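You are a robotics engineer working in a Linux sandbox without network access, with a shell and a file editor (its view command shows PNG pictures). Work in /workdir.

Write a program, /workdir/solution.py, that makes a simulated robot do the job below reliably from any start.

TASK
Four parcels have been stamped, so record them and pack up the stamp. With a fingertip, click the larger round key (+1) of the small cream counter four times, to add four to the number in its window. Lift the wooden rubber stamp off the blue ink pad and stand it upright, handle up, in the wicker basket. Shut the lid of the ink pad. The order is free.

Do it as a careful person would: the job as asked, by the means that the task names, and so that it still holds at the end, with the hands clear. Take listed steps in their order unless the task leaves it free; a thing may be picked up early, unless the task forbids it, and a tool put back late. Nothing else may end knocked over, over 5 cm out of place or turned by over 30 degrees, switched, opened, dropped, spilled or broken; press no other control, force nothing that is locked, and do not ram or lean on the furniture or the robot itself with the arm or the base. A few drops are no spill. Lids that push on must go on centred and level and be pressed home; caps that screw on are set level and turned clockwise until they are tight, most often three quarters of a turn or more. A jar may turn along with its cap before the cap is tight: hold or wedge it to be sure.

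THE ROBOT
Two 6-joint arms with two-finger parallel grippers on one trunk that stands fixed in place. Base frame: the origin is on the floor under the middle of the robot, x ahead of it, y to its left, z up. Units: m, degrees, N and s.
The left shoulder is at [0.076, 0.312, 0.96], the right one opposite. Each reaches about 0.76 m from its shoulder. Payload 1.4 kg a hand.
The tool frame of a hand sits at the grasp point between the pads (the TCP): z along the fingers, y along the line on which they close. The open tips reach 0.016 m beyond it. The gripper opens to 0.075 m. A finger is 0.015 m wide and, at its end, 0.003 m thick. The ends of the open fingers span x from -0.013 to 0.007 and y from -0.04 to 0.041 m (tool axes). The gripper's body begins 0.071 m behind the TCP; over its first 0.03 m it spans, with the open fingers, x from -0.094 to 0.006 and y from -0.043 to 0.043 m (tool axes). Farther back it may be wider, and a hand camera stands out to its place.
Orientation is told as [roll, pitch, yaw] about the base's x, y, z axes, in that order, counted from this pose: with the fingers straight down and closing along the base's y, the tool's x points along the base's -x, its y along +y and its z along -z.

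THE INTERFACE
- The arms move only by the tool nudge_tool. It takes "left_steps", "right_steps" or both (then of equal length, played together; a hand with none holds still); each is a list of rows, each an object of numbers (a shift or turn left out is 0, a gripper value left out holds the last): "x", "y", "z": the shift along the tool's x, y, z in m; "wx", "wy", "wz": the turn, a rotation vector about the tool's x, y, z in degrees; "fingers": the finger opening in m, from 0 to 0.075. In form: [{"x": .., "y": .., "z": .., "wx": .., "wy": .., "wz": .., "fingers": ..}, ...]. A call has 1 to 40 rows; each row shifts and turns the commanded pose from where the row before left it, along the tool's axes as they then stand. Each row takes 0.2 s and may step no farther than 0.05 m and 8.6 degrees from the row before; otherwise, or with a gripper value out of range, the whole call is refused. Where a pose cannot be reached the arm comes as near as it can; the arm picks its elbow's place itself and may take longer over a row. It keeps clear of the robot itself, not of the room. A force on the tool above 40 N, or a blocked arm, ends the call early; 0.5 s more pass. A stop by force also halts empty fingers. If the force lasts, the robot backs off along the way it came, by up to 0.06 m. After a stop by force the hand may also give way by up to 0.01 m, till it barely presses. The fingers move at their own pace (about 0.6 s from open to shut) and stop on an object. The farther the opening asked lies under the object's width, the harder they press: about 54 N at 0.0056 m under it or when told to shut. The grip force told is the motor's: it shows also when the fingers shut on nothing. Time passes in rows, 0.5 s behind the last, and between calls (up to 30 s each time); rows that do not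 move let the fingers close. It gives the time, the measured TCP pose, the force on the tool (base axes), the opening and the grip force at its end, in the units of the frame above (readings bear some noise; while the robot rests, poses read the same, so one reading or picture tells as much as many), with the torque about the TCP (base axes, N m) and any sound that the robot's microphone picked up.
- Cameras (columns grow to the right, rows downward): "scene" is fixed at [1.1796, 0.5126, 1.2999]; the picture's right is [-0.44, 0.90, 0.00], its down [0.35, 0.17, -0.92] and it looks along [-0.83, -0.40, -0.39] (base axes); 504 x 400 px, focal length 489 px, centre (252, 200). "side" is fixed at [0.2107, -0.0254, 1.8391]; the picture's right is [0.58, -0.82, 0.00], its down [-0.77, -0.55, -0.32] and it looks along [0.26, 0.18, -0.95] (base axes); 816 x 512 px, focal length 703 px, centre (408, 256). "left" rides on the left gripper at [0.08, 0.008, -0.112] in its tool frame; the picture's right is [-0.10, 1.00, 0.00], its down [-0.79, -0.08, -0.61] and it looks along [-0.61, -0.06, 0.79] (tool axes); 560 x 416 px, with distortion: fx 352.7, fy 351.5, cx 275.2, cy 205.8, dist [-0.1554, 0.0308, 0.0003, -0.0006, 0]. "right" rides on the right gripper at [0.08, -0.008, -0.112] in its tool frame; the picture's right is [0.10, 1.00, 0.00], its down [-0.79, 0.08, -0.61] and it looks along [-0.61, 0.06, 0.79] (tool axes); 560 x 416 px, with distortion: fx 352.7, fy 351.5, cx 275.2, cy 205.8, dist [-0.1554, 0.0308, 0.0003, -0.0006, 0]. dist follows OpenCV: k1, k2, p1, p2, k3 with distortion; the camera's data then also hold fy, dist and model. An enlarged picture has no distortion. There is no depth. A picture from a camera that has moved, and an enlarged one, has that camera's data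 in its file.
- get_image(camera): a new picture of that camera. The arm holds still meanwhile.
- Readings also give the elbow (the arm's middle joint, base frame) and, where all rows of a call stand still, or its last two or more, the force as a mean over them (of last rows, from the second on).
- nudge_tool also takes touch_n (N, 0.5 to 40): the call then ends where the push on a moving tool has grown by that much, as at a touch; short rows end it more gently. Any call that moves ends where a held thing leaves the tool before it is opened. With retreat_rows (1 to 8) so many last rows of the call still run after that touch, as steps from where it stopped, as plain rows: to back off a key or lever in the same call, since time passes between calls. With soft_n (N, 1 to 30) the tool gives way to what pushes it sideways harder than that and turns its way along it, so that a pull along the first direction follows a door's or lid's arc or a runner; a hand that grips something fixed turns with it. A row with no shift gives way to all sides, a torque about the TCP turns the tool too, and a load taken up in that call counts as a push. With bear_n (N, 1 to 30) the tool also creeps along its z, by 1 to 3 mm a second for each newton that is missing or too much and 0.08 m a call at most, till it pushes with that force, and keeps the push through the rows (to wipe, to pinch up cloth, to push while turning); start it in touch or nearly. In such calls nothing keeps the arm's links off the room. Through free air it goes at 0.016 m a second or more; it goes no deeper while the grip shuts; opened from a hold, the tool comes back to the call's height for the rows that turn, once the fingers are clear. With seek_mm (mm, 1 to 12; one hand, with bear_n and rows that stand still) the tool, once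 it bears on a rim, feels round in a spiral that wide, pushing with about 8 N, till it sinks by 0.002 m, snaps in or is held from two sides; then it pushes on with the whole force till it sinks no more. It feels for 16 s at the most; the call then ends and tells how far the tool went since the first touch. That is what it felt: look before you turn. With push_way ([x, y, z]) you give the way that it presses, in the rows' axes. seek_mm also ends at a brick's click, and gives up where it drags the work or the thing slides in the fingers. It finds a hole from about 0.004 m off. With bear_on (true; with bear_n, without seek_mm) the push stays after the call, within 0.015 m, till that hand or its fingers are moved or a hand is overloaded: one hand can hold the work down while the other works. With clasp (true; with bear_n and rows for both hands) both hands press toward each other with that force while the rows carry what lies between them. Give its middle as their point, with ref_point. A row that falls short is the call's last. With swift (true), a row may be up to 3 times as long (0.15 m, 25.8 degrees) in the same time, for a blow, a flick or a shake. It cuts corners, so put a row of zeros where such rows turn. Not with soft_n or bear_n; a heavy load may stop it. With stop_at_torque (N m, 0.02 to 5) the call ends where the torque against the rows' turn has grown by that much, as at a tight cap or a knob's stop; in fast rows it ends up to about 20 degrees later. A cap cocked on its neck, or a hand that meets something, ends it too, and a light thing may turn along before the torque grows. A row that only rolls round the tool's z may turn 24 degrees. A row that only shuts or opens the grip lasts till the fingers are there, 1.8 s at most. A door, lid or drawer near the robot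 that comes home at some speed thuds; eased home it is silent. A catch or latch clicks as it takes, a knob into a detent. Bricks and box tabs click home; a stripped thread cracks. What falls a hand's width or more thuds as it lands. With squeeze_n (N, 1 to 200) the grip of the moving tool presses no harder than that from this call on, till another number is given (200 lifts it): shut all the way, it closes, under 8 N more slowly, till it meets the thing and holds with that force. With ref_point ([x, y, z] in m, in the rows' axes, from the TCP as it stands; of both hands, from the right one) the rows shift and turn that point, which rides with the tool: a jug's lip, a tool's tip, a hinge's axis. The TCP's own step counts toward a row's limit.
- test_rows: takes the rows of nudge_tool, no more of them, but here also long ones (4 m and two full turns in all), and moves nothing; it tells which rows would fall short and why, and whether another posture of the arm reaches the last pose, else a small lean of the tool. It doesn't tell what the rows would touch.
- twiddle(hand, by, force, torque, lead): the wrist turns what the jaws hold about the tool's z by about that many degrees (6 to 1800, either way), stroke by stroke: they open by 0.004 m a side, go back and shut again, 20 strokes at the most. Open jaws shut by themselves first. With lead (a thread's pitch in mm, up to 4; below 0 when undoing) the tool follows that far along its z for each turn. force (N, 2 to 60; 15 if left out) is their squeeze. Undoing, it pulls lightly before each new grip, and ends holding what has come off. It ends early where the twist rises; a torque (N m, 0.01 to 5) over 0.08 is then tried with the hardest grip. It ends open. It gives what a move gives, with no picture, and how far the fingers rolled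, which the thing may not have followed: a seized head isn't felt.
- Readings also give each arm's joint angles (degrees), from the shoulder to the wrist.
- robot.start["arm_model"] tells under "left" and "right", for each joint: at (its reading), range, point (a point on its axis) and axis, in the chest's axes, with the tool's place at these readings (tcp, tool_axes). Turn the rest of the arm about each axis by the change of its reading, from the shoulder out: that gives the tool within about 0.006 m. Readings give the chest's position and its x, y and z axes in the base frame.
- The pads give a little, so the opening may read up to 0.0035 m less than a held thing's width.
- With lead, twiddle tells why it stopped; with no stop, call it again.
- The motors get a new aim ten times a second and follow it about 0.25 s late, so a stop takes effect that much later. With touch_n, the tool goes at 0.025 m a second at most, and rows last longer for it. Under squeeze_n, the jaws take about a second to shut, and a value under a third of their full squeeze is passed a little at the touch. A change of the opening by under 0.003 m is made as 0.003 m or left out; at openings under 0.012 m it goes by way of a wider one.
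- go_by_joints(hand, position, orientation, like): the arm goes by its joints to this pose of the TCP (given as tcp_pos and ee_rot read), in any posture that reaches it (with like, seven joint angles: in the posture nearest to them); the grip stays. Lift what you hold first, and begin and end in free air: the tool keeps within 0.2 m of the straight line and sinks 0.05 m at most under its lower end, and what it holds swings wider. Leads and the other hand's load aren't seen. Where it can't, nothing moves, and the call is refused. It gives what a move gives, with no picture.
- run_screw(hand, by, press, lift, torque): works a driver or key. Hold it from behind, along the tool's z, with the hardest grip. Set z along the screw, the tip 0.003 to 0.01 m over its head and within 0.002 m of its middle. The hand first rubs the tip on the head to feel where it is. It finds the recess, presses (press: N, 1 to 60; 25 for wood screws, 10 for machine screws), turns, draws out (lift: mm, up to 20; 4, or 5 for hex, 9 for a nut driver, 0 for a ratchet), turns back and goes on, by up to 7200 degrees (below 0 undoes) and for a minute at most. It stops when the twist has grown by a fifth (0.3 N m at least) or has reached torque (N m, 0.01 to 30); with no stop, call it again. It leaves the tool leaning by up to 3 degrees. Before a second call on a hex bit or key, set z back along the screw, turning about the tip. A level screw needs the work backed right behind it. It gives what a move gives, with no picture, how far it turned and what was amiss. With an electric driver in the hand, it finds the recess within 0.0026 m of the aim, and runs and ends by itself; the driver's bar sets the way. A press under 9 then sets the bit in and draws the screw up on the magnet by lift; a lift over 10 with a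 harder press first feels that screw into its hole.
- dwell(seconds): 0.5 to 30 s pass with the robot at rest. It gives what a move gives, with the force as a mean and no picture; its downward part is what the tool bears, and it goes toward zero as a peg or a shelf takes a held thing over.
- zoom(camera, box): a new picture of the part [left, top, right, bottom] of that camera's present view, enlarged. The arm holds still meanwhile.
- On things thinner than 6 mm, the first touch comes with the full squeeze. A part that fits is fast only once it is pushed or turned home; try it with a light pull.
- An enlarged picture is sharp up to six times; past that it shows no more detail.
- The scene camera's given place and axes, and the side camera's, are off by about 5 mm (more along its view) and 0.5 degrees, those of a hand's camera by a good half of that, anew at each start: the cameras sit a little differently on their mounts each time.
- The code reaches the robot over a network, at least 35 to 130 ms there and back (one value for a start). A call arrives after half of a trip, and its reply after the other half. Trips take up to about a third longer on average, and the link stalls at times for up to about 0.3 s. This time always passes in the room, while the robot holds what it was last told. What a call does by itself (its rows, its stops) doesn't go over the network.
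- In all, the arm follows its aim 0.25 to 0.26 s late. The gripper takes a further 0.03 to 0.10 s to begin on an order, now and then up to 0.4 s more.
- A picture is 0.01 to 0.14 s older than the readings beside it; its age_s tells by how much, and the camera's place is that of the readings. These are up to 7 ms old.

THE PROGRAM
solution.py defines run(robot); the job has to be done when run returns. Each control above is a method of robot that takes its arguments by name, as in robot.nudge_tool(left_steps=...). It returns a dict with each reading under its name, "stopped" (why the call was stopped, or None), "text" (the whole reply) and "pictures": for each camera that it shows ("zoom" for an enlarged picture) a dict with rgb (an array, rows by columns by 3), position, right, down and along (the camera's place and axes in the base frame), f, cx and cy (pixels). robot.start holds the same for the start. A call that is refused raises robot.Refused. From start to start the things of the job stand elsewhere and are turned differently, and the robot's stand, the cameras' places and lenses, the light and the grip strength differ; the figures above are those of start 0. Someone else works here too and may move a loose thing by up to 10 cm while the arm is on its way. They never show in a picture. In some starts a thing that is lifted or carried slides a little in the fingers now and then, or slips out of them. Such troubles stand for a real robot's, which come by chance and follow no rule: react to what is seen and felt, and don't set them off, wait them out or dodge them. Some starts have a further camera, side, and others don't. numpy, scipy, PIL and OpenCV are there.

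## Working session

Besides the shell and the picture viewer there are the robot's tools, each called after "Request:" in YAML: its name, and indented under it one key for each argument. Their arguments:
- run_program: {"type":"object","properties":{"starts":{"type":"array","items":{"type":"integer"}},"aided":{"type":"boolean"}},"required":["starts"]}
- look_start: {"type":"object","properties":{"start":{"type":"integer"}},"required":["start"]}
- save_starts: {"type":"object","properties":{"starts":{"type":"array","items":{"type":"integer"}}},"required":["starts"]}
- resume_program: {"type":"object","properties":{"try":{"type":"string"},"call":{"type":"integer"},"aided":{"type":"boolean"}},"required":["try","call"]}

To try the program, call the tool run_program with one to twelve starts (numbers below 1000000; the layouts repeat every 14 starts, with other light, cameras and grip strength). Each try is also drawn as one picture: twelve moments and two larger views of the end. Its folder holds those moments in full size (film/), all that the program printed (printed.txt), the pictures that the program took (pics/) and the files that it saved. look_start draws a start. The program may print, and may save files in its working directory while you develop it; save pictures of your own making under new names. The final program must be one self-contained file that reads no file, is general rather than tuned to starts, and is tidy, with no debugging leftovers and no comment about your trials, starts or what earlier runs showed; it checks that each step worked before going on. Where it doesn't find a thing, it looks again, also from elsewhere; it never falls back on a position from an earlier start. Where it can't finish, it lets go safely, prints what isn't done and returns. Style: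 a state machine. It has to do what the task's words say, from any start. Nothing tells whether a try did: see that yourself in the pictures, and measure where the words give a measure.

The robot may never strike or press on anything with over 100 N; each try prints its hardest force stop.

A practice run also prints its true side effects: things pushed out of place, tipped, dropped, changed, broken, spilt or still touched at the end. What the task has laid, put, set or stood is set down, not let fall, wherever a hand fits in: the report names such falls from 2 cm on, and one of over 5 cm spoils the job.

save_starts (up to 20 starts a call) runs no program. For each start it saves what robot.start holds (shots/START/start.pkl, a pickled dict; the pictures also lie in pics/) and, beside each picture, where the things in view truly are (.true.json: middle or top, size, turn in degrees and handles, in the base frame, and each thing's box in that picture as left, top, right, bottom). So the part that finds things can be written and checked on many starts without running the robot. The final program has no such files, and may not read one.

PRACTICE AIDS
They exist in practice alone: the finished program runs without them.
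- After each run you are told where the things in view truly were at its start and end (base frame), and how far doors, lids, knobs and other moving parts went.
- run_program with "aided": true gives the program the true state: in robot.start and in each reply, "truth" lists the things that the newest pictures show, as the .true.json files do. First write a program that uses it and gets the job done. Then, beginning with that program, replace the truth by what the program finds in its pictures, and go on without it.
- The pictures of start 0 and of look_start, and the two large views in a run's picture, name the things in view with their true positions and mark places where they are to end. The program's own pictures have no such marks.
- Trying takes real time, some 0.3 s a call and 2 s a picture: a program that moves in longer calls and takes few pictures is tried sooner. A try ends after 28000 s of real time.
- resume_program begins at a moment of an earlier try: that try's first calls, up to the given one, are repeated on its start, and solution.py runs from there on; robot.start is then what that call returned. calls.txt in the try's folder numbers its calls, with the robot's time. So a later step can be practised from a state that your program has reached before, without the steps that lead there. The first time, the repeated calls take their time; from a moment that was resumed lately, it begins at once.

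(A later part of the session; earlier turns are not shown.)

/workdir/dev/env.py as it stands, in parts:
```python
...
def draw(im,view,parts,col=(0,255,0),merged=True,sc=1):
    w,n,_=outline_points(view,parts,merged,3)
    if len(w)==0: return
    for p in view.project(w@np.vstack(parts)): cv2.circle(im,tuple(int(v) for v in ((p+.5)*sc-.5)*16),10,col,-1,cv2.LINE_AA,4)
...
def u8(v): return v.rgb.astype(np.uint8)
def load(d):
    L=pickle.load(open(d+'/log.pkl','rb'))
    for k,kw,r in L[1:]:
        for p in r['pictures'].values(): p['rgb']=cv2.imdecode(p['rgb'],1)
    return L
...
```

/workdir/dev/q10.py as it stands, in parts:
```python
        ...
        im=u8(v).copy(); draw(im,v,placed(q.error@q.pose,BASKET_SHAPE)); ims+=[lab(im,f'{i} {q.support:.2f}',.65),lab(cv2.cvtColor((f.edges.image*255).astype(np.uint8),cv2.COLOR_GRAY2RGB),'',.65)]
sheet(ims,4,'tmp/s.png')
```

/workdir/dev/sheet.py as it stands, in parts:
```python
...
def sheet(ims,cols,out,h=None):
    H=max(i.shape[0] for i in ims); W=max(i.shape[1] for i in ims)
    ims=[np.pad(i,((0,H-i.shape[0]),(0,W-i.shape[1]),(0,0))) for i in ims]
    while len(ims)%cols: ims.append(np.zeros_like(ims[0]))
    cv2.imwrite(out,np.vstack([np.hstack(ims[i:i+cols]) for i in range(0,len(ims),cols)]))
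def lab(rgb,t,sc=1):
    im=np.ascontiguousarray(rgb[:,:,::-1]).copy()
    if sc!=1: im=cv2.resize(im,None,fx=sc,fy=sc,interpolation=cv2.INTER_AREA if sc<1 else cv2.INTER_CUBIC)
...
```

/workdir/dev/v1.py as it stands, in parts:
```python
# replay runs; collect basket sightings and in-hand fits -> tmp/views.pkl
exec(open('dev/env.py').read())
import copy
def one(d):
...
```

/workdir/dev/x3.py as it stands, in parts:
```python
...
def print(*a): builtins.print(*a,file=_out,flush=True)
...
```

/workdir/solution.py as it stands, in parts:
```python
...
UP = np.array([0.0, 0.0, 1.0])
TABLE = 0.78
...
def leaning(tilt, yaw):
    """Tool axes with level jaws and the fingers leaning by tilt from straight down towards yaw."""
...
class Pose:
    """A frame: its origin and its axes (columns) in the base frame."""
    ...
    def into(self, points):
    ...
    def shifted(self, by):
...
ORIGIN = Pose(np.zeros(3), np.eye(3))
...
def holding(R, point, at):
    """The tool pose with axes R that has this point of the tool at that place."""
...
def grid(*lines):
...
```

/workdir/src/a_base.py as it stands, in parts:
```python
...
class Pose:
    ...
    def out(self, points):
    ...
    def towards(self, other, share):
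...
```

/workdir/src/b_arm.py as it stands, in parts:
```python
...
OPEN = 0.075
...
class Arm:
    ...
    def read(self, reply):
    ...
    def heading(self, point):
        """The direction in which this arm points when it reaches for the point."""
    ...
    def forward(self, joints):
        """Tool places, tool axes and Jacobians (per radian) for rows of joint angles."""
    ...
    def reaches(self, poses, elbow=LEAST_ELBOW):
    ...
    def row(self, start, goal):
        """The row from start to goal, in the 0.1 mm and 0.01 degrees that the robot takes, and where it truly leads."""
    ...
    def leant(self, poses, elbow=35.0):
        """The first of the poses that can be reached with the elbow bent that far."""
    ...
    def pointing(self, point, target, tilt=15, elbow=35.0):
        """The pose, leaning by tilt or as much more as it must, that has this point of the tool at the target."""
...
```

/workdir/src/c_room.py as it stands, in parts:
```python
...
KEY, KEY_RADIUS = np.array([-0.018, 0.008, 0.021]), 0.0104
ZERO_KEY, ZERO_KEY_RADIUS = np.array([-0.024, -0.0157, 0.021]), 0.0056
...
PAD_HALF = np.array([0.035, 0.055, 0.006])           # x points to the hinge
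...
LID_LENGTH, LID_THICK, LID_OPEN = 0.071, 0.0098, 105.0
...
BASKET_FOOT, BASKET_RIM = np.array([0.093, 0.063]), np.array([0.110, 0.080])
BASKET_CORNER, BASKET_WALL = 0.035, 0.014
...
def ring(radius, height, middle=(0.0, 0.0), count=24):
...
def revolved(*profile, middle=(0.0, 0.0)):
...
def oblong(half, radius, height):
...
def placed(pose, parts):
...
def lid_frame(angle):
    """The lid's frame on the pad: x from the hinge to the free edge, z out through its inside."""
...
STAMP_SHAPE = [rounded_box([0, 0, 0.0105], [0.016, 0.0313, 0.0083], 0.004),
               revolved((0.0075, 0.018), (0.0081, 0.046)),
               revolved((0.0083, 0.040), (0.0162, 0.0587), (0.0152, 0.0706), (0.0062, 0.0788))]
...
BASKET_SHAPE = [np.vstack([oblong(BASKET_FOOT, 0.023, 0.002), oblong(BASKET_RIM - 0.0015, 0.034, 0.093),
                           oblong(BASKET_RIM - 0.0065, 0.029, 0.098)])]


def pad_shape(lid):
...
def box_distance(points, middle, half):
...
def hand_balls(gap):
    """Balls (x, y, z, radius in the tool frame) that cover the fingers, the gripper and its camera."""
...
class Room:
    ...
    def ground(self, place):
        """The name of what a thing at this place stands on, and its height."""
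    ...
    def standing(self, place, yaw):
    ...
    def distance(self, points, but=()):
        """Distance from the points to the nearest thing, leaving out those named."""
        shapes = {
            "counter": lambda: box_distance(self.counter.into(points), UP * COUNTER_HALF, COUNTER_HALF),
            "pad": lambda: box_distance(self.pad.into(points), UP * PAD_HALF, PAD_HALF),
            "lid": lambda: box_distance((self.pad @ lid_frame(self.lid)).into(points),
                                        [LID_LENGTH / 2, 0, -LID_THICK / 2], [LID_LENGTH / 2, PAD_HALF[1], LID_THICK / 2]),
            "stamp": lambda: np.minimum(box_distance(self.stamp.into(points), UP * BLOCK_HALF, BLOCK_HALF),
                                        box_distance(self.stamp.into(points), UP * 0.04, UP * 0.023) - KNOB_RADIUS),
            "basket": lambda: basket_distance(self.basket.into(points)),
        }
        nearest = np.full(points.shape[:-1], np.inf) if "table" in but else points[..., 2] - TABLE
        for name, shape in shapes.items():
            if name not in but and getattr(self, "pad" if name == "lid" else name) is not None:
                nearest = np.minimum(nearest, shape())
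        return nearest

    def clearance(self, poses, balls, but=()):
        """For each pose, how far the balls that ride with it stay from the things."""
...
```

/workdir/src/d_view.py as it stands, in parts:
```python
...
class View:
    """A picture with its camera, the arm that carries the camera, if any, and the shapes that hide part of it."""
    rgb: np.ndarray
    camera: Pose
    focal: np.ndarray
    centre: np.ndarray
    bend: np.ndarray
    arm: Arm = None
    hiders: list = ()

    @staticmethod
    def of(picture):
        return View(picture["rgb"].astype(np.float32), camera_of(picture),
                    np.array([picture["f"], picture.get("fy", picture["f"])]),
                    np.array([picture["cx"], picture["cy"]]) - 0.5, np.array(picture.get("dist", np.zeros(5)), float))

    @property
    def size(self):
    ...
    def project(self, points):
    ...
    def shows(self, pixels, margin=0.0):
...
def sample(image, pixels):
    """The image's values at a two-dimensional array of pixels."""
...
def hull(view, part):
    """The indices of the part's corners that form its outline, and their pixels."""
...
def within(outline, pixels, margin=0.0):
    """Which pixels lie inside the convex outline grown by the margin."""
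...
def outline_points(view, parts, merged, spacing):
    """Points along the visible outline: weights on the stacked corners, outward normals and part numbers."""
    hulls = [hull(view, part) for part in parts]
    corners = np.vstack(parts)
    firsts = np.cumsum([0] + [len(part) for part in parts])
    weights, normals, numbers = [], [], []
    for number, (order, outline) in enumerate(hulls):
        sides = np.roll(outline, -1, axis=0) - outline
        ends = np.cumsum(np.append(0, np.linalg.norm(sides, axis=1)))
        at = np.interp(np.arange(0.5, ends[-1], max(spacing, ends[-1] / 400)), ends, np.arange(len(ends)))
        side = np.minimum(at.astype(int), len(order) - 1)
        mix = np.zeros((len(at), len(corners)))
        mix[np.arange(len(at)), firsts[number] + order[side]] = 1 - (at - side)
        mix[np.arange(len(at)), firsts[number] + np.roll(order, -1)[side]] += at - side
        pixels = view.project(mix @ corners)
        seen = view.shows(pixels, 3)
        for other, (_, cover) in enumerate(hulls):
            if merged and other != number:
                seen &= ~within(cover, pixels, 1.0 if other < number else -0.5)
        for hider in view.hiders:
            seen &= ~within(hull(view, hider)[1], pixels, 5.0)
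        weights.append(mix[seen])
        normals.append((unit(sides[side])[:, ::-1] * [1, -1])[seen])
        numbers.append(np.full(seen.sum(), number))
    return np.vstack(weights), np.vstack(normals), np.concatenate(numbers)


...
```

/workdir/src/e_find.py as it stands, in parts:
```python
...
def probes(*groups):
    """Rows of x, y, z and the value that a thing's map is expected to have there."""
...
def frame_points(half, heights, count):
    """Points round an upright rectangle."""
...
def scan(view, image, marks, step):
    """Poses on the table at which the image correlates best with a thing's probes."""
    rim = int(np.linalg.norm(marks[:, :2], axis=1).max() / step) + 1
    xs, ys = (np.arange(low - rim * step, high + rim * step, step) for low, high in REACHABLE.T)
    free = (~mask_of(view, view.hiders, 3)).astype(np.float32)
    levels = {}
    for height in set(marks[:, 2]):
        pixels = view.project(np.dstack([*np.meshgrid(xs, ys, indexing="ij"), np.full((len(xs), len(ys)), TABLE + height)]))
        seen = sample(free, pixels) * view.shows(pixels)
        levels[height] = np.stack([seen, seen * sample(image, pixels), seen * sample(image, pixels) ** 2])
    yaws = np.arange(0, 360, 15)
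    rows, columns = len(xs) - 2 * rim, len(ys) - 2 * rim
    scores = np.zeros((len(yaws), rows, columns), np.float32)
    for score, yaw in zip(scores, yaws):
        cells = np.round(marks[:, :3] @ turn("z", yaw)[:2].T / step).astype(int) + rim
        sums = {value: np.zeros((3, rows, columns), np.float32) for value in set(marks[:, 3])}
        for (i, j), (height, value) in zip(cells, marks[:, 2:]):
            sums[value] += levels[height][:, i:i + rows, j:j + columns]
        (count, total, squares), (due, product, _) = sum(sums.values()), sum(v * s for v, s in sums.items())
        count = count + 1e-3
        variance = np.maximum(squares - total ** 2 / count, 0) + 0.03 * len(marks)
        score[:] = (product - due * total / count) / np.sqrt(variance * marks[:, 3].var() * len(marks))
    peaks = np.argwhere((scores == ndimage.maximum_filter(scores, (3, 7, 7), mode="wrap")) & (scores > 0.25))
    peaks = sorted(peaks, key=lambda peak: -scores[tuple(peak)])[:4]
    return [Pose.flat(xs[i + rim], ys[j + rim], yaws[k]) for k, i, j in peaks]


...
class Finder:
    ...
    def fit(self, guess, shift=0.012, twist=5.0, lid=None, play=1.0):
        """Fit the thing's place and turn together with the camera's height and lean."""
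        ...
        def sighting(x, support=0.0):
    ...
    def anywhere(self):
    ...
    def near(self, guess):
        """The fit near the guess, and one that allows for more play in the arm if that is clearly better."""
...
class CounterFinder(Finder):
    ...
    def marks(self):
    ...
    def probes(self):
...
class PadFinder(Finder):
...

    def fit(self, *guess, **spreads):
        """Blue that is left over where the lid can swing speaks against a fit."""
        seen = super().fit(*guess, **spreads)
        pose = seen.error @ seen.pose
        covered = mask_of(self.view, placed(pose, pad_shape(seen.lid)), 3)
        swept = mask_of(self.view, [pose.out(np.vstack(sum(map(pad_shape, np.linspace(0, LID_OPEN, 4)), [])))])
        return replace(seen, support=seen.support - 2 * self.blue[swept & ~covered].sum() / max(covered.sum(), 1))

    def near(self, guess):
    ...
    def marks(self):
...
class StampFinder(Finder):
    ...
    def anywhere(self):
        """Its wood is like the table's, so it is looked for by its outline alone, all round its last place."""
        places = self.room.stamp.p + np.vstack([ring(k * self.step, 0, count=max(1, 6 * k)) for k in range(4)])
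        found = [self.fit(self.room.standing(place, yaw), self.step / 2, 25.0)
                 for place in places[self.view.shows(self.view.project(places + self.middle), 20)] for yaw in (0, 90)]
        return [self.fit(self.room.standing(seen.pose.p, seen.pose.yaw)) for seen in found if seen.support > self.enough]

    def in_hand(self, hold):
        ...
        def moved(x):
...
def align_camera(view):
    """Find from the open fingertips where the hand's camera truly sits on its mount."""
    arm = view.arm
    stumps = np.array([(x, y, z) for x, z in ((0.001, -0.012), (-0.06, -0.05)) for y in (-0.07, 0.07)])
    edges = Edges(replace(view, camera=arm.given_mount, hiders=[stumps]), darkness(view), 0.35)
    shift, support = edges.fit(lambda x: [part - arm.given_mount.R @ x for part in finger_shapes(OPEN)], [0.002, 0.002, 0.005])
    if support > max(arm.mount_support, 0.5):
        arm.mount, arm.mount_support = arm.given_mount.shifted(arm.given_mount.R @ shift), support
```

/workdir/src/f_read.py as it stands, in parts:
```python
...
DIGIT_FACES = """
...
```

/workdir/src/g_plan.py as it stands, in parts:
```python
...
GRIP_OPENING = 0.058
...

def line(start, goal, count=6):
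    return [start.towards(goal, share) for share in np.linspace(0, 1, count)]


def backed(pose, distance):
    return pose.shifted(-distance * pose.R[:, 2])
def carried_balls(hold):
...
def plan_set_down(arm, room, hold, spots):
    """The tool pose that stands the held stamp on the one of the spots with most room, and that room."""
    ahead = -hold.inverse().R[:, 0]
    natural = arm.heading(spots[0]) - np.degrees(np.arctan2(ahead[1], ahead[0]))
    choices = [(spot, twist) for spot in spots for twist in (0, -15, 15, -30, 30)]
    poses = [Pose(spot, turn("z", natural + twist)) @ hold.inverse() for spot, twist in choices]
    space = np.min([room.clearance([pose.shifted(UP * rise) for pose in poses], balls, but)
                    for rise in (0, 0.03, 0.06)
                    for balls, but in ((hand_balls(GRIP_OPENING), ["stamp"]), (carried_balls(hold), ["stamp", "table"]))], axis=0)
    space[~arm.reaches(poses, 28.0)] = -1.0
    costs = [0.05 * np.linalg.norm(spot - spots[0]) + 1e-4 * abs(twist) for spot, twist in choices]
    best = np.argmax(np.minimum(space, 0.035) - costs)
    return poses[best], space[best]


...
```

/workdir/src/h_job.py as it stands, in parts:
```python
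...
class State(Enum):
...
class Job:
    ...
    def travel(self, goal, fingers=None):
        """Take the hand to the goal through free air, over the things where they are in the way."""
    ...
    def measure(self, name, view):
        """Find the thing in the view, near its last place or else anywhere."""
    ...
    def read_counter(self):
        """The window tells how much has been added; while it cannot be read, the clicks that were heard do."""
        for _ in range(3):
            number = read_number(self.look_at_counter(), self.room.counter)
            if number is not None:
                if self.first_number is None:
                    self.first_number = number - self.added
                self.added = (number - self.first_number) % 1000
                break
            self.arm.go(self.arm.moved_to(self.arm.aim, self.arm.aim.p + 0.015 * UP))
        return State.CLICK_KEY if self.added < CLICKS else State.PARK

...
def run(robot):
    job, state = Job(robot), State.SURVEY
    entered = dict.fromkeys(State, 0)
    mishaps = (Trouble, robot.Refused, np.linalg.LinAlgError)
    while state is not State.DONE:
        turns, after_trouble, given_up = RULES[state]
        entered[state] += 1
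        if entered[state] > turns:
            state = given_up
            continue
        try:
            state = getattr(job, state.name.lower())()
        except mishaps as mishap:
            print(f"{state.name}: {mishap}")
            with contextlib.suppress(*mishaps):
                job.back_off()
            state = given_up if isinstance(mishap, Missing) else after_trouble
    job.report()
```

```bash
cd /workdir; for d in runs/027_*; do echo "== $d"; sed -n '/^GRIP/,$p' $d/notes.txt | grep -E 'basket sup|NOT|hold|stamp sup|spot|failed' | sed 's/err.*\] g/g/; s/err.*//; s/sups.*//; s/yaw.*grip/grip/' | cut -c1-100 | tail -9; done
```

```text
== runs/027_start0
  26 r stamp sup 0.79 [588.2  37.  792. ] grip-knob [ 1.5 -0.4 -3.3]
  31 r stamp sup 0.76 [587.9  38.3 792. ] grip-knob [ 1.6 -0.5 -0.6]
  34 hold knob [-4.7 -0.6 -4.8] axis [-35.7  -0.3 -44.8] gap 0.0295 
   spot [0. 0. 8.] yaw -29 space 20
  36 hold knob [-3.9 -0.6 -6.5] axis [-35.7  -0.8 -44.9] gap 0.0295 
  36 r basket sup 0.96 [ 580.9 -180.8  780. ] yaw 94  
   spot [0. 0. 8.] yaw -28 space 22
  45 r stamp sup 0.84 [ 579.4 -181.6  788. ] grip-knob [  -3.6    1.9 -112.9]
  45 r basket sup 0.93 [ 580.  -179.5  780. ] yaw 94  
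== runs/027_start104
  14 r stamp sup 0.89 [485.7 -82.9 792. ] grip-knob [ -2.5  -1.  -57.3]
  16 r stamp sup 0.86 [486.6 -81.6 792. ] grip-knob [ 1.4 -0.5 -1.3]
  19 hold knob [-5.8  0.4 -4.7] axis [-15.1   0.4 -55.3] gap 0.0296 
   spot [0. 0. 8.] yaw -19 space 17
  21 hold knob [-6.6  0.4 -3.2] axis [-15.8   0.5 -55.1] gap 0.0296 
  21 r basket sup 0.86 [ 543.2 -364.6  780. ] yaw 151  
   spot [0. 0. 8.] yaw -4 space 22
  31 r stamp sup 0.78 [ 546.5 -367.5  788. ] grip-knob [   4.5    3.1 -103.5]
  31 r basket sup 0.90 [ 542.9 -364.6  780. ] yaw 150  
== runs/027_start11
  20 r stamp sup 0.78 [535.6  60.2 792. ] grip-knob [3.2 2.2 4.4]
  26 r stamp sup 0.85 [536.1  59.4 792. ] grip-knob [-1.2  1.  -2.4]
  29 hold knob [-6.1  0.5 -3.7] axis [-29.8  -0.6 -48.9] gap 0.0294 
   spot [0. 0. 8.] yaw -11 space 23
  31 hold knob [-5.4  0.5 -4.5] axis [-28.4   0.2 -49.8] gap 0.0294 
  31 r basket sup 0.80 [ 630.4 -204.7  780. ] yaw 103  
   spot [0. 0. 8.] yaw -12 space 25
  43 r stamp sup 0.66 [ 628.5 -203.2  788. ] grip-knob [   4.5   -4.  -102.8]
  43 r basket sup 0.86 [ 630.1 -207.   780. ] yaw 103  
== runs/027_start12
  14 r stamp sup 0.86 [538.   14.4 792. ] grip-knob [ -0.7   3.8 -56. ]
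  18 r stamp sup 0.90 [537.4  14.1 792. ] grip-knob [-0.8  0.2  1.1]
  21 hold knob [-2.5  0.  -2.8] axis [-25.8   0.9 -51.2] gap 0.0294 
   spot [0. 0. 8.] yaw 1 space 35
  23 hold knob [-2.2  0.  -2.8] axis [-20.5   0.7 -53.5] gap 0.0294 
  23 r basket sup 0.85 [ 609.5 -286.6  780. ] yaw 126  
   spot [0. 0. 8.] yaw -1 space 39
  36 r stamp sup 0.91 [ 612.6 -286.   788. ] grip-knob [   1.     0.8 -109.5]
  36 r basket sup 0.86 [ 604.9 -287.9  780. ] yaw 127  
== runs/027_start13
  19 r stamp sup 0.88 [428.9 -12.3 792. ] grip-knob [-0.1 -2.2  2.4]
  24 r stamp sup 0.88 [428.7 -12.8 792. ] grip-knob [-0.3  0.9 -0.6]
  27 hold knob [-4.8 -0.5 -3.7] axis [-14.   -0.1 -55.6] gap 0.0296 
   spot [0. 0. 8.] yaw -55 space 24
  29 hold knob [-5.1 -0.5 -3.4] axis [-14.8  -0.6 -55.3] gap 0.0296 
  29 r basket sup 0.97 [ 548.2 -413.8  780. ] yaw 51  
   spot [0. 0. 8.] yaw -53 space 26
  38 r stamp sup 0.91 [ 549.8 -413.9  788. ] grip-knob [   3.7    1.5 -100.9]
  38 r basket sup 0.91 [ 550.7 -410.3  780. ] yaw 51  
== runs/027_start207
  19 r stamp sup 0.88 [536.9  59.9 792. ] grip-knob [-1.1  0.8  1.8]
   in_hand failed
  22 hold knob [-1.2 -1.  -2.1] axis [-29.2   0.3 -49.3] gap 0.0297 
   spot [0. 0. 8.] yaw -12 space 29
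  24 hold knob [-1.7 -1.  -2.3] axis [-28.9   0.4 -49.5] gap 0.0297 
  24 r basket sup 0.90 [ 635.5 -206.   780. ] yaw 104  
   spot [0. 0. 8.] yaw -10 space 29
  33 r stamp sup 0.73 [ 633.3 -205.2  788. ] grip-knob [   1.7   -1.2 -101.2]
  33 r basket sup 0.88 [ 635.9 -207.6  780. ] yaw 102  
== runs/027_start25
  20 r stamp sup 0.91 [536.2  58.9 792. ] grip-knob [-2.3  0.6 -2.7]
  26 r stamp sup 0.90 [536.   58.5 792. ] grip-knob [-2.3 -0.  -1.8]
  29 hold knob [-4.8  0.7 -4.2] axis [-29.6   0.1 -49.1] gap 0.0295 
   spot [0. 0. 8.] yaw -11 space 25
  31 hold knob [-4.4  0.7 -4.8] axis [-28.8   0.6 -49.5] gap 0.0295 
  31 r basket sup 0.80 [ 634.6 -207.9  780. ] yaw -77  
   spot [0. 0. 8.] yaw -12 space 26
  41 r stamp sup 0.73 [ 636.9 -206.5  788. ] grip-knob [  -1.5   -2.4 -106.6]
  41 r basket sup 0.85 [ 637.5 -211.   780. ] yaw 104  
== runs/027_start4
  14 r stamp sup 0.90 [495.5  25.5 792. ] grip-knob [ -3.7  -1.4 -59.3]
  18 r stamp sup 0.88 [495.7  28.1 792. ] grip-knob [ 2.2 -1.7  0.1]
  21 hold knob [-5.6  1.3 -2.6] axis [-19.9   1.6 -53.7] gap 0.0298 
   spot [0. 0. 8.] yaw -55 space 16
  23 hold knob [-5.5  1.3 -2.4] axis [-20.    1.3 -53.7] gap 0.0298 
  23 r basket sup 0.95 [ 565.4 -204.3  780. ] yaw 3  
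   spot [0. 0. 8.] yaw -58 space 16
  33 r stamp sup 0.84 [ 571.9 -196.3  788. ] grip-knob [   9.3   -7.9 -104.7]
  33 r basket sup 0.76 [ 573.6 -194.9  780. ] yaw 2  
```

```bash
cd /workdir; cp tmp/views.pkl tmp/views23.pkl; export OMP_NUM_THREADS=1 OPENBLAS_NUM_THREADS=1; python3 dev/v1.py 027 | tail -1; cp tmp/views.pkl tmp/views27.pkl; python3 - <<'EOF'
def sub(f,a,b):
    s=open(f).read(); assert s.count(a)==1,(f,a,s.count(a)); open(f,'w').write(s.replace(a,b))
sub('src/c_room.py','''                           oblong(BASKET_RIM - 0.0065, 0.029, 0.098)])]
''','''                           oblong(BASKET_RIM - 0.0065, 0.029, 0.098)])]
BASKET_MOUTH = oblong(BASKET_RIM - BASKET_WALL, 0.02, 0.098)
''')
sub('src/d_view.py','''    """A picture with its camera, the arm that carries the camera, if any, and the shapes that hide part of it."""
''','''    """A picture with its camera."""
''')
sub('src/d_view.py','''    arm: Arm = None
    hiders: list = ()
''','''    arm: Arm = None              # that carries the camera
    hiders: list = ()            # shapes that stand before the thing looked at
    openings: list = ()          # shapes through which alone it shows
''')
sub('src/d_view.py','''            seen &= ~within(hull(view, hider)[1], pixels, 5.0)
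''','''            seen &= ~within(hull(view, hider)[1], pixels, 5.0)
        for opening in view.openings:
            seen &= within(hull(view, opening)[1], pixels)
''')
sub('src/e_find.py','''    def fit(self, *guess, **spreads):
        """An outline counts only as far as plain wood fills it."""
        seen = super().fit(*guess, **spreads)
''','''    def fit(self, guess, *more, **spreads):
        """An outline counts only as far as plain wood fills it."""
        packed = self.room.ground(guess.p)[0] == "basket"
        self.edges.view = replace(self.view, openings=[self.room.basket.out(BASKET_MOUTH)] if packed else [])
        seen = super().fit(guess, *more, **spreads)
''')
EOF
cat > dev/q11.py <<'EOF'
exec(open('dev/env.py').read())
ims=[]
for f in ('23','27'):
    R=[r for r in pickle.load(open(f'tmp/views{f}.pkl','rb')) if r[0]=='stamp']
    for name,st,n,v,room,seen,hold in {r[1]:r for r in R}.values():
        v=replace(v,rgb=v.rgb.astype(np.float32)); F=StampFinder(v,room); q=F.near(room.stamp)[0]; ev=F.edges.view
        A=F.anywhere(); bad=[a.support for a in A if np.linalg.norm(a.pose.p-q.pose.p)>.02]
        print(st,'old %.2f new %.2f'%(seen.support,q.support),'moved %.1f'%(1000*np.linalg.norm(q.pose.p-seen.pose.p)),'net true %.2f false %.2f'%(max([a.support for a in A if np.linalg.norm(a.pose.p-q.pose.p)<.01],default=0),max(bad,default=0)))
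        if st%14==11:
            im=u8(v).copy(); draw(im,ev,placed(q.error@q.pose,STAMP_SHAPE),(255,0,0)); draw(im,v,ev.openings); ims.append(lab(im[:250,100:460],str(st),1))
sheet(ims,4,'tmp/s.png')
EOF
python3 dev/q11.py
```

```text
85
123457 old 0.89 new 0.89 moved 0.0 net true 0.68 false 0.00
250003 old 0.87 new 0.87 moved 0.0 net true 0.90 false 0.00
308 old 0.88 new 0.91 moved 0.3 net true 0.91 false 0.00
399998 old 0.78 new 0.78 moved 0.0 net true 0.79 false 0.00
4519 old 0.70 new 0.85 moved 1.2 net true 0.84 false 0.00
512346 old 0.84 new 0.84 moved 0.0 net true 0.85 false 0.00
640011 old 0.85 new 0.85 moved 0.0 net true 0.61 false 0.00
77120 old 0.97 new 0.97 moved 0.0 net true 0.97 false 0.00
777778 old 0.81 new 0.81 moved 0.0 net true 0.70 false 0.00
850005 old 0.85 new 0.90 moved 0.9 net true 0.90 false 0.00
901234 old 0.82 new 0.89 moved 1.4 net true 0.90 false 0.00
999983 old 0.85 new 0.87 moved 0.0 net true 0.70 false 0.00
0 old 0.84 new 0.93 moved 0.7 net true 0.82 false 0.00
104 old 0.78 new 0.78 moved 0.0 net true 0.79 false 0.59
11 old 0.66 new 0.89 moved 0.8 net true 0.93 false 0.00
12 old 0.91 new 0.91 moved 0.4 net true 0.91 false 0.00
13 old 0.91 new 0.91 moved 0.0 net true 0.70 false 0.00
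207 old 0.73 new 0.89 moved 1.3 net true 0.86 false 0.00
25 old 0.73 new 0.89 moved 1.5 net true 0.90 false 0.00
4 old 0.84 new 0.84 moved 0.0 net true 0.81 false 0.00
```

View /workdir/tmp/s.png

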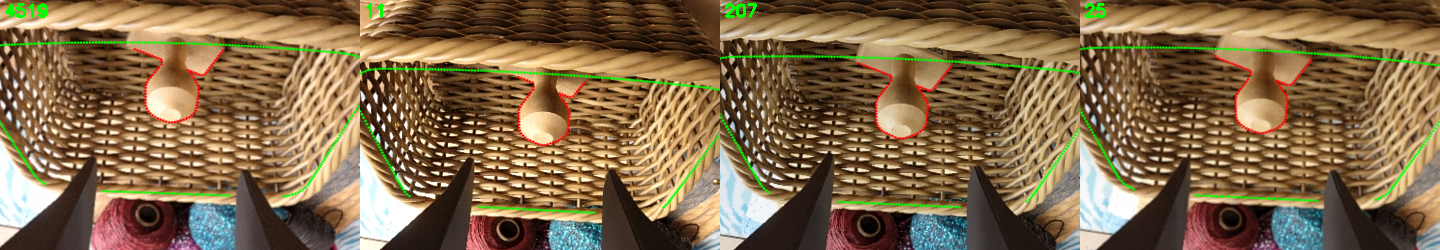

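```bash
cd /workdir; python3 - <<'EOF'
def sub(f,a,b):
    s=open(f).read(); assert s.count(a)==1,(f,a,s.count(a)); open(f,'w').write(s.replace(a,b))
f='src/h_job.py'
sub(f,'''        """The window tells how much has been added; while it cannot be read, the clicks that were heard do."""
''','''        """The window tells how much has been added; the clicks heard do where it is unreadable or far off their count."""
''')
sub(f,'''                if self.first_number is None:
                    self.first_number = number - self.added
                self.added = (number - self.first_number) % 1000
''','''                if self.first_number is None or abs(number - self.first_number - self.added) > 1:
                    self.first_number = number - self.added
                self.added = number - self.first_number
''')
sub(f,'mishaps = (Trouble, robot.Refused, np.linalg.LinAlgError)','mishaps = (Trouble, robot.Refused, ValueError, cv2.error)')
EOF
cat src/*.py > tmp/all.py; python3 - <<'EOF'
import re,collections,ast
s=open('/workdir/tmp/all.py').read(); t=ast.parse(s)
names=set()
for n in ast.walk(t):
    if isinstance(n,(ast.FunctionDef,ast.ClassDef)): names.add(n.name)
    if isinstance(n,ast.Name) and isinstance(n.ctx,ast.Store): names.add(n.id)
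    if isinstance(n,ast.Attribute) and isinstance(n.ctx,ast.Store): names.add(n.attr)
c=collections.Counter(re.findall(r'\w+',s))
print([n for n in names if c[n]<2 and n.upper() not in c])
L=s.splitlines(); print(len(L),max(map(len,L)),sum(len(l)>120 for l in L))
import numpy as np; print(issubclass(np.linalg.LinAlgError,ValueError))
EOF
python3 -m pyflakes tmp/all.py 2>&1 | head; cat src/*.py dev/trailer.py > solution.py
```

```text
['run', 'line', '__matmul__']
1447 135 24
True
python3.13: No module named pyflakes
```

```bash
cd /workdir; python3 - <<'EOF'
s=open('src/g_plan.py').read()
a='''def line(start, goal, count=6):
    return [start.towards(goal, share) for share in np.linspace(0, 1, count)]


'''
assert a in s; open('src/g_plan.py','w').write(s.replace(a,''))
EOF
awk 'length>120 {print FILENAME":"FNR": "$0}' src/*.py
```

```text
src/b_arm.py:41:         self.pose, self.aim, self.error, self.zero_pose = (pose @ change for pose in (self.pose, self.aim, self.error, self.zero_pose))
src/b_arm.py:155:         places, axes, _ = self.forward(np.linspace(*joints, count)[1:-1].reshape(-1, 6)) if count > 2 else ([], [], None)
src/b_arm.py:167:         return self.leant([holding(leaning(t, self.heading(target)), point, target) for t in np.arange(tilt, 66, 2.5)], elbow)
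src/c_room.py:53:     revolved((radius, 0.019), (radius, key[2]), middle=key) for key, radius in ((KEY, KEY_RADIUS), (ZERO_KEY, ZERO_KEY_RADIUS))]
src/c_room.py:59: STAMP_COVER = [rounded_box(UP * BLOCK_HALF, BLOCK_HALF + 0.004, 0.001), revolved((0.012, 0.02), (0.02, 0.055), (0.02, 0.082))]
src/c_room.py:133:                                         [LID_LENGTH / 2, 0, -LID_THICK / 2], [LID_LENGTH / 2, PAD_HALF[1], LID_THICK / 2]),
src/d_view.py:160:         return (sample(self.image, pixels - across[:, None]) - sample(self.image, pixels + across[:, None])) / self.strong
src/e_find.py:25:         pixels = view.project(np.dstack([*np.meshgrid(xs, ys, indexing="ij"), np.full((len(xs), len(ys)), TABLE + height)]))
src/e_find.py:86:         return sighting(*self.edges.fit(shape, [shift, shift, twist, play * self.height_spread, lean, lean, *self.lid_spread]))
src/e_find.py:89:         return [self.fit(pose, 1.5 * self.step, 9.0) for pose in scan(self.view, self.marks(), self.probes(), self.step)]
src/e_find.py:170:             (lid.out(np.vstack([grid((0.04, 0.062), (-0.067, 0.067), [-0.005]), grid([0.085], across, [-0.005])])), 0.0))
src/e_find.py:180:         if view.arm and view.arm.error is not ORIGIN:    # its outline shows the hand's lean less well than the others' did
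src/e_find.py:193:             (np.vstack([frame_points(BASKET_FOOT - 0.014, [0.01], 5), frame_points(BASKET_RIM - 0.018, [0.09], 6)]), 1.0),
src/e_find.py:194:             (np.vstack([frame_points(BASKET_FOOT + 0.02, [0.01], 5), frame_points(BASKET_RIM + 0.016, [0.09], 6)]), 0.0))
src/e_find.py:222:         return [self.fit(self.room.standing(seen.pose.p, seen.pose.yaw)) for seen in found if seen.support > self.enough]
src/e_find.py:229:         x, support = self.edges.fit(lambda x: placed(self.view.arm.pose @ moved(x), STAMP_SHAPE), [0.003, 0.003, 3, 6, 4])
src/e_find.py:241:     shift, support = edges.fit(lambda x: [part - arm.given_mount.R @ x for part in finger_shapes(OPEN)], [0.002, 0.002, 0.005])
src/f_read.py:18: DIGITS = [cv2.resize(np.float32([[".+#".index(mark) for mark in row.split()[digit]] for row in DIGIT_FACES.strip().splitlines()]),
src/g_plan.py:24:                     for balls, but in ((hand_balls(GRIP_OPENING), ["stamp"]), (carried_balls(hold), ["stamp", "table"]))], axis=0)
src/g_plan.py:78:     for tilt, arm, across, twist in itertools.product(range(15, 65, 5), arms, (0, -0.02, 0.02, -0.035, 0.035), (0, -15, 15)):
src/g_plan.py:81:         if room.clearance(path, hand_balls(0), ["pad", "lid"]).min() > 0.012 and arm.reaches(path[:3] + path[-1:], 33.0).all():
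src/h_job.py:138:         self.travel(self.arm.pointing(viewpoint if self.hold is None else viewpoint * UP, place), OPEN if unaligned else None)
src/h_job.py:205:         return State.GRIP_STAMP if self.measure("stamp", view) and room.ground(room.stamp.p)[0] == "pad" else State.CHECK_STAMP
src/h_job.py:330:         """The window tells how much has been added; the clicks heard do where it is unreadable or far off their count."""
```

```bash
cd /workdir; python3 - <<'EOF'
def sub(f,a,b):
    f='src/'+f; s=open(f).read(); assert s.count(a)==1,(f,a,s.count(a)); open(f,'w').write(s.replace(a,b))
sub('b_arm.py','''        self.pose, self.aim, self.error, self.zero_pose = (pose @ change for pose in (self.pose, self.aim, self.error, self.zero_pose))
''','''        self.pose, self.aim = self.pose @ change, self.aim @ change
        self.error, self.zero_pose = self.error @ change, self.zero_pose @ change
''')
sub('b_arm.py','''        places, axes, _ = self.forward(np.linspace(*joints, count)[1:-1].reshape(-1, 6)) if count > 2 else ([], [], None)
        return [Pose(p, R) for p, R in zip(places, axes)] + [goal]
''','''        places, axes, _ = self.forward(np.linspace(*joints, count))
        return [Pose(p, R) for p, R in zip(places[1:-1], axes[1:-1])] + [goal]
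''')
sub('b_arm.py','''        return self.leant([holding(leaning(t, self.heading(target)), point, target) for t in np.arange(tilt, 66, 2.5)], elbow)
''','''        yaw = self.heading(target)
        return self.leant([holding(leaning(lean, yaw), point, target) for lean in np.arange(tilt, 66, 2.5)], elbow)
''')
sub('c_room.py','''    revolved((radius, 0.019), (radius, key[2]), middle=key) for key, radius in ((KEY, KEY_RADIUS), (ZERO_KEY, ZERO_KEY_RADIUS))]
''','''    revolved((radius, 0.019), (radius, key[2]), middle=key)
    for key, radius in ((KEY, KEY_RADIUS), (ZERO_KEY, ZERO_KEY_RADIUS))]
''')
sub('c_room.py','''BLOCK_HALF + 0.004, 0.001), revolved((0.012''','''BLOCK_HALF + 0.004, 0.001),
               revolved((0.012''')
sub('c_room.py','''        shapes = {
''','''        lid_half = np.array([LID_LENGTH / 2, PAD_HALF[1], LID_THICK / 2])
        shapes = {
''')
sub('c_room.py','''            "lid": lambda: box_distance((self.pad @ lid_frame(self.lid)).into(points),
                                        [LID_LENGTH / 2, 0, -LID_THICK / 2], [LID_LENGTH / 2, PAD_HALF[1], LID_THICK / 2]),
''','''            "lid": lambda: box_distance((self.pad @ lid_frame(self.lid)).into(points), lid_half * [1, 0, -1], lid_half),
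''')
sub('d_view.py','''        return (sample(self.image, pixels - across[:, None]) - sample(self.image, pixels + across[:, None])) / self.strong
''','''        outside, inside = (sample(self.image, pixels - k * across[:, None]) for k in (-1, 1))
        return (inside - outside) / self.strong
''')
sub('e_find.py','''    levels = {}
''','''    ground = np.dstack([*np.meshgrid(xs, ys, indexing="ij"), np.full((len(xs), len(ys)), TABLE)])
    levels = {}
''')
sub('e_find.py','''        pixels = view.project(np.dstack([*np.meshgrid(xs, ys, indexing="ij"), np.full((len(xs), len(ys)), TABLE + height)]))
''','''        pixels = view.project(ground + height * UP)
''')
sub('e_find.py','''        return sighting(*self.edges.fit(shape, [shift, shift, twist, play * self.height_spread, lean, lean, *self.lid_spread]))
''','''        spread = [shift, shift, twist, play * self.height_spread, lean, lean, *self.lid_spread]
        return sighting(*self.edges.fit(shape, spread))
''')
sub('e_find.py','''        return [self.fit(pose, 1.5 * self.step, 9.0) for pose in scan(self.view, self.marks(), self.probes(), self.step)]
''','''        guesses = scan(self.view, self.marks(), self.probes(), self.step)
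        return [self.fit(guess, 1.5 * self.step, 9.0) for guess in guesses]
''')
sub('e_find.py','''            (lid.out(np.vstack([grid((0.04, 0.062), (-0.067, 0.067), [-0.005]), grid([0.085], across, [-0.005])])), 0.0))
''','''            (lid.out(grid((0.04, 0.062), (-0.067, 0.067), [-0.005])), 0.0),
            (lid.out(grid([0.085], across, [-0.005])), 0.0))
''')
sub('e_find.py','''        if view.arm and view.arm.error is not ORIGIN:    # its outline shows the hand's lean less well than the others' did
''','''        if view.arm and view.arm.error is not ORIGIN:    # a sharper outline has already shown the hand's lean
''')
sub('e_find.py','''            (np.vstack([frame_points(BASKET_FOOT - 0.014, [0.01], 5), frame_points(BASKET_RIM - 0.018, [0.09], 6)]), 1.0),
            (np.vstack([frame_points(BASKET_FOOT + 0.02, [0.01], 5), frame_points(BASKET_RIM + 0.016, [0.09], 6)]), 0.0))
''','''            (frame_points(BASKET_FOOT - 0.014, [0.01], 5), 1.0), (frame_points(BASKET_RIM - 0.018, [0.09], 6), 1.0),
            (frame_points(BASKET_FOOT + 0.02, [0.01], 5), 0.0), (frame_points(BASKET_RIM + 0.016, [0.09], 6), 0.0))
''')
sub('e_find.py','''        places = self.room.stamp.p + np.vstack([ring(k * self.step, 0, count=max(1, 6 * k)) for k in range(4)])
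        found = [self.fit(self.room.standing(place, yaw), self.step / 2, 25.0)
                 for place in places[self.view.shows(self.view.project(places + self.middle), 20)] for yaw in (0, 90)]
        return [self.fit(self.room.standing(seen.pose.p, seen.pose.yaw)) for seen in found if seen.support > self.enough]
''','''        view, room = self.view, self.room
        places = room.stamp.p + np.vstack([ring(k * self.step, 0, count=max(1, 6 * k)) for k in range(4)])
        found = [self.fit(room.standing(place, yaw), self.step / 2, 25.0)
                 for place in places[view.shows(view.project(places + self.middle), 20)] for yaw in (0, 90)]
        return [self.fit(room.standing(seen.pose.p, seen.pose.yaw)) for seen in found if seen.support > self.enough]
''')
sub('e_find.py','''        x, support = self.edges.fit(lambda x: placed(self.view.arm.pose @ moved(x), STAMP_SHAPE), [0.003, 0.003, 3, 6, 4])
''','''        tool = self.view.arm.pose
        x, support = self.edges.fit(lambda x: placed(tool @ moved(x), STAMP_SHAPE), [0.003, 0.003, 3, 6, 4])
''')
sub('e_find.py','''    arm = view.arm
    stumps''','''    arm, given = view.arm, view.arm.given_mount
    stumps''')
sub('e_find.py','camera=arm.given_mount, hiders','camera=given, hiders')
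sub('e_find.py','[part - arm.given_mount.R @ x for','[part - given.R @ x for')
sub('e_find.py','arm.given_mount.shifted(arm.given_mount.R @ shift)','given.shifted(given.R @ shift)')
sub('f_read.py','''"""
DIGITS = [cv2.resize(np.float32([[".+#".index(mark) for mark in row.split()[digit]] for row in DIGIT_FACES.strip().splitlines()]),
''','''""".split()
DIGITS = [cv2.resize(np.float32([[".+#".index(mark) for mark in row] for row in DIGIT_FACES[digit::10]]),
''')
sub('g_plan.py','''    space = np.min([room.clearance([pose.shifted(UP * rise) for pose in poses], balls, but)
                    for rise in (0, 0.03, 0.06)
                    for balls, but in ((hand_balls(GRIP_OPENING), ["stamp"]), (carried_balls(hold), ["stamp", "table"]))], axis=0)
''','''    bodies = (hand_balls(GRIP_OPENING), ["stamp"]), (carried_balls(hold), ["stamp", "table"])
    space = np.min([room.clearance([pose.shifted(UP * rise) for pose in poses], *body)
                    for rise in (0, 0.03, 0.06) for body in bodies], axis=0)
''')
sub('g_plan.py','''    for tilt, arm, across, twist in itertools.product(range(15, 65, 5), arms, (0, -0.02, 0.02, -0.035, 0.035), (0, -15, 15)):
''','''    choices = itertools.product(range(15, 65, 5), arms, (0, -0.02, 0.02, -0.035, 0.035), (0, -15, 15))
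    for tilt, arm, across, twist in choices:
''')
sub('g_plan.py','''        if room.clearance(path, hand_balls(0), ["pad", "lid"]).min() > 0.012 and arm.reaches(path[:3] + path[-1:], 33.0).all():
''','''        space = room.clearance(path, hand_balls(0), ["pad", "lid"]).min()
        if space > 0.012 and arm.reaches(path[:3] + path[-1:], 33.0).all():
''')
sub('h_job.py','''        self.travel(self.arm.pointing(viewpoint if self.hold is None else viewpoint * UP, place), OPEN if unaligned else None)
''','''        pose = self.arm.pointing(viewpoint if self.hold is None else viewpoint * UP, place)
        self.travel(pose, OPEN if unaligned else None)
''')
sub('h_job.py','''        return State.GRIP_STAMP if self.measure("stamp", view) and room.ground(room.stamp.p)[0] == "pad" else State.CHECK_STAMP
''','''        on_pad = self.measure("stamp", view) and room.ground(room.stamp.p)[0] == "pad"
        return State.GRIP_STAMP if on_pad else State.CHECK_STAMP
''')
sub('h_job.py','''        """The window tells how much has been added; the clicks heard do where it is unreadable or far off their count."""
''','''        """The window tells how much has been added, unless it is unreadable or far off the clicks that were heard."""
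''')
EOF
awk 'length>120 {print FILENAME":"FNR": "$0}' src/*.py; cat src/*.py dev/trailer.py > solution.py; export OMP_NUM_THREADS=1 OPENBLAS_NUM_THREADS=1; python3 -c "
exec(open('dev/env.py').read()); print(len(DIGITS),DIGITS[4].shape, DIGIT_FACES[4::10][8])"
```

```text
10 (48, 36) #########
```

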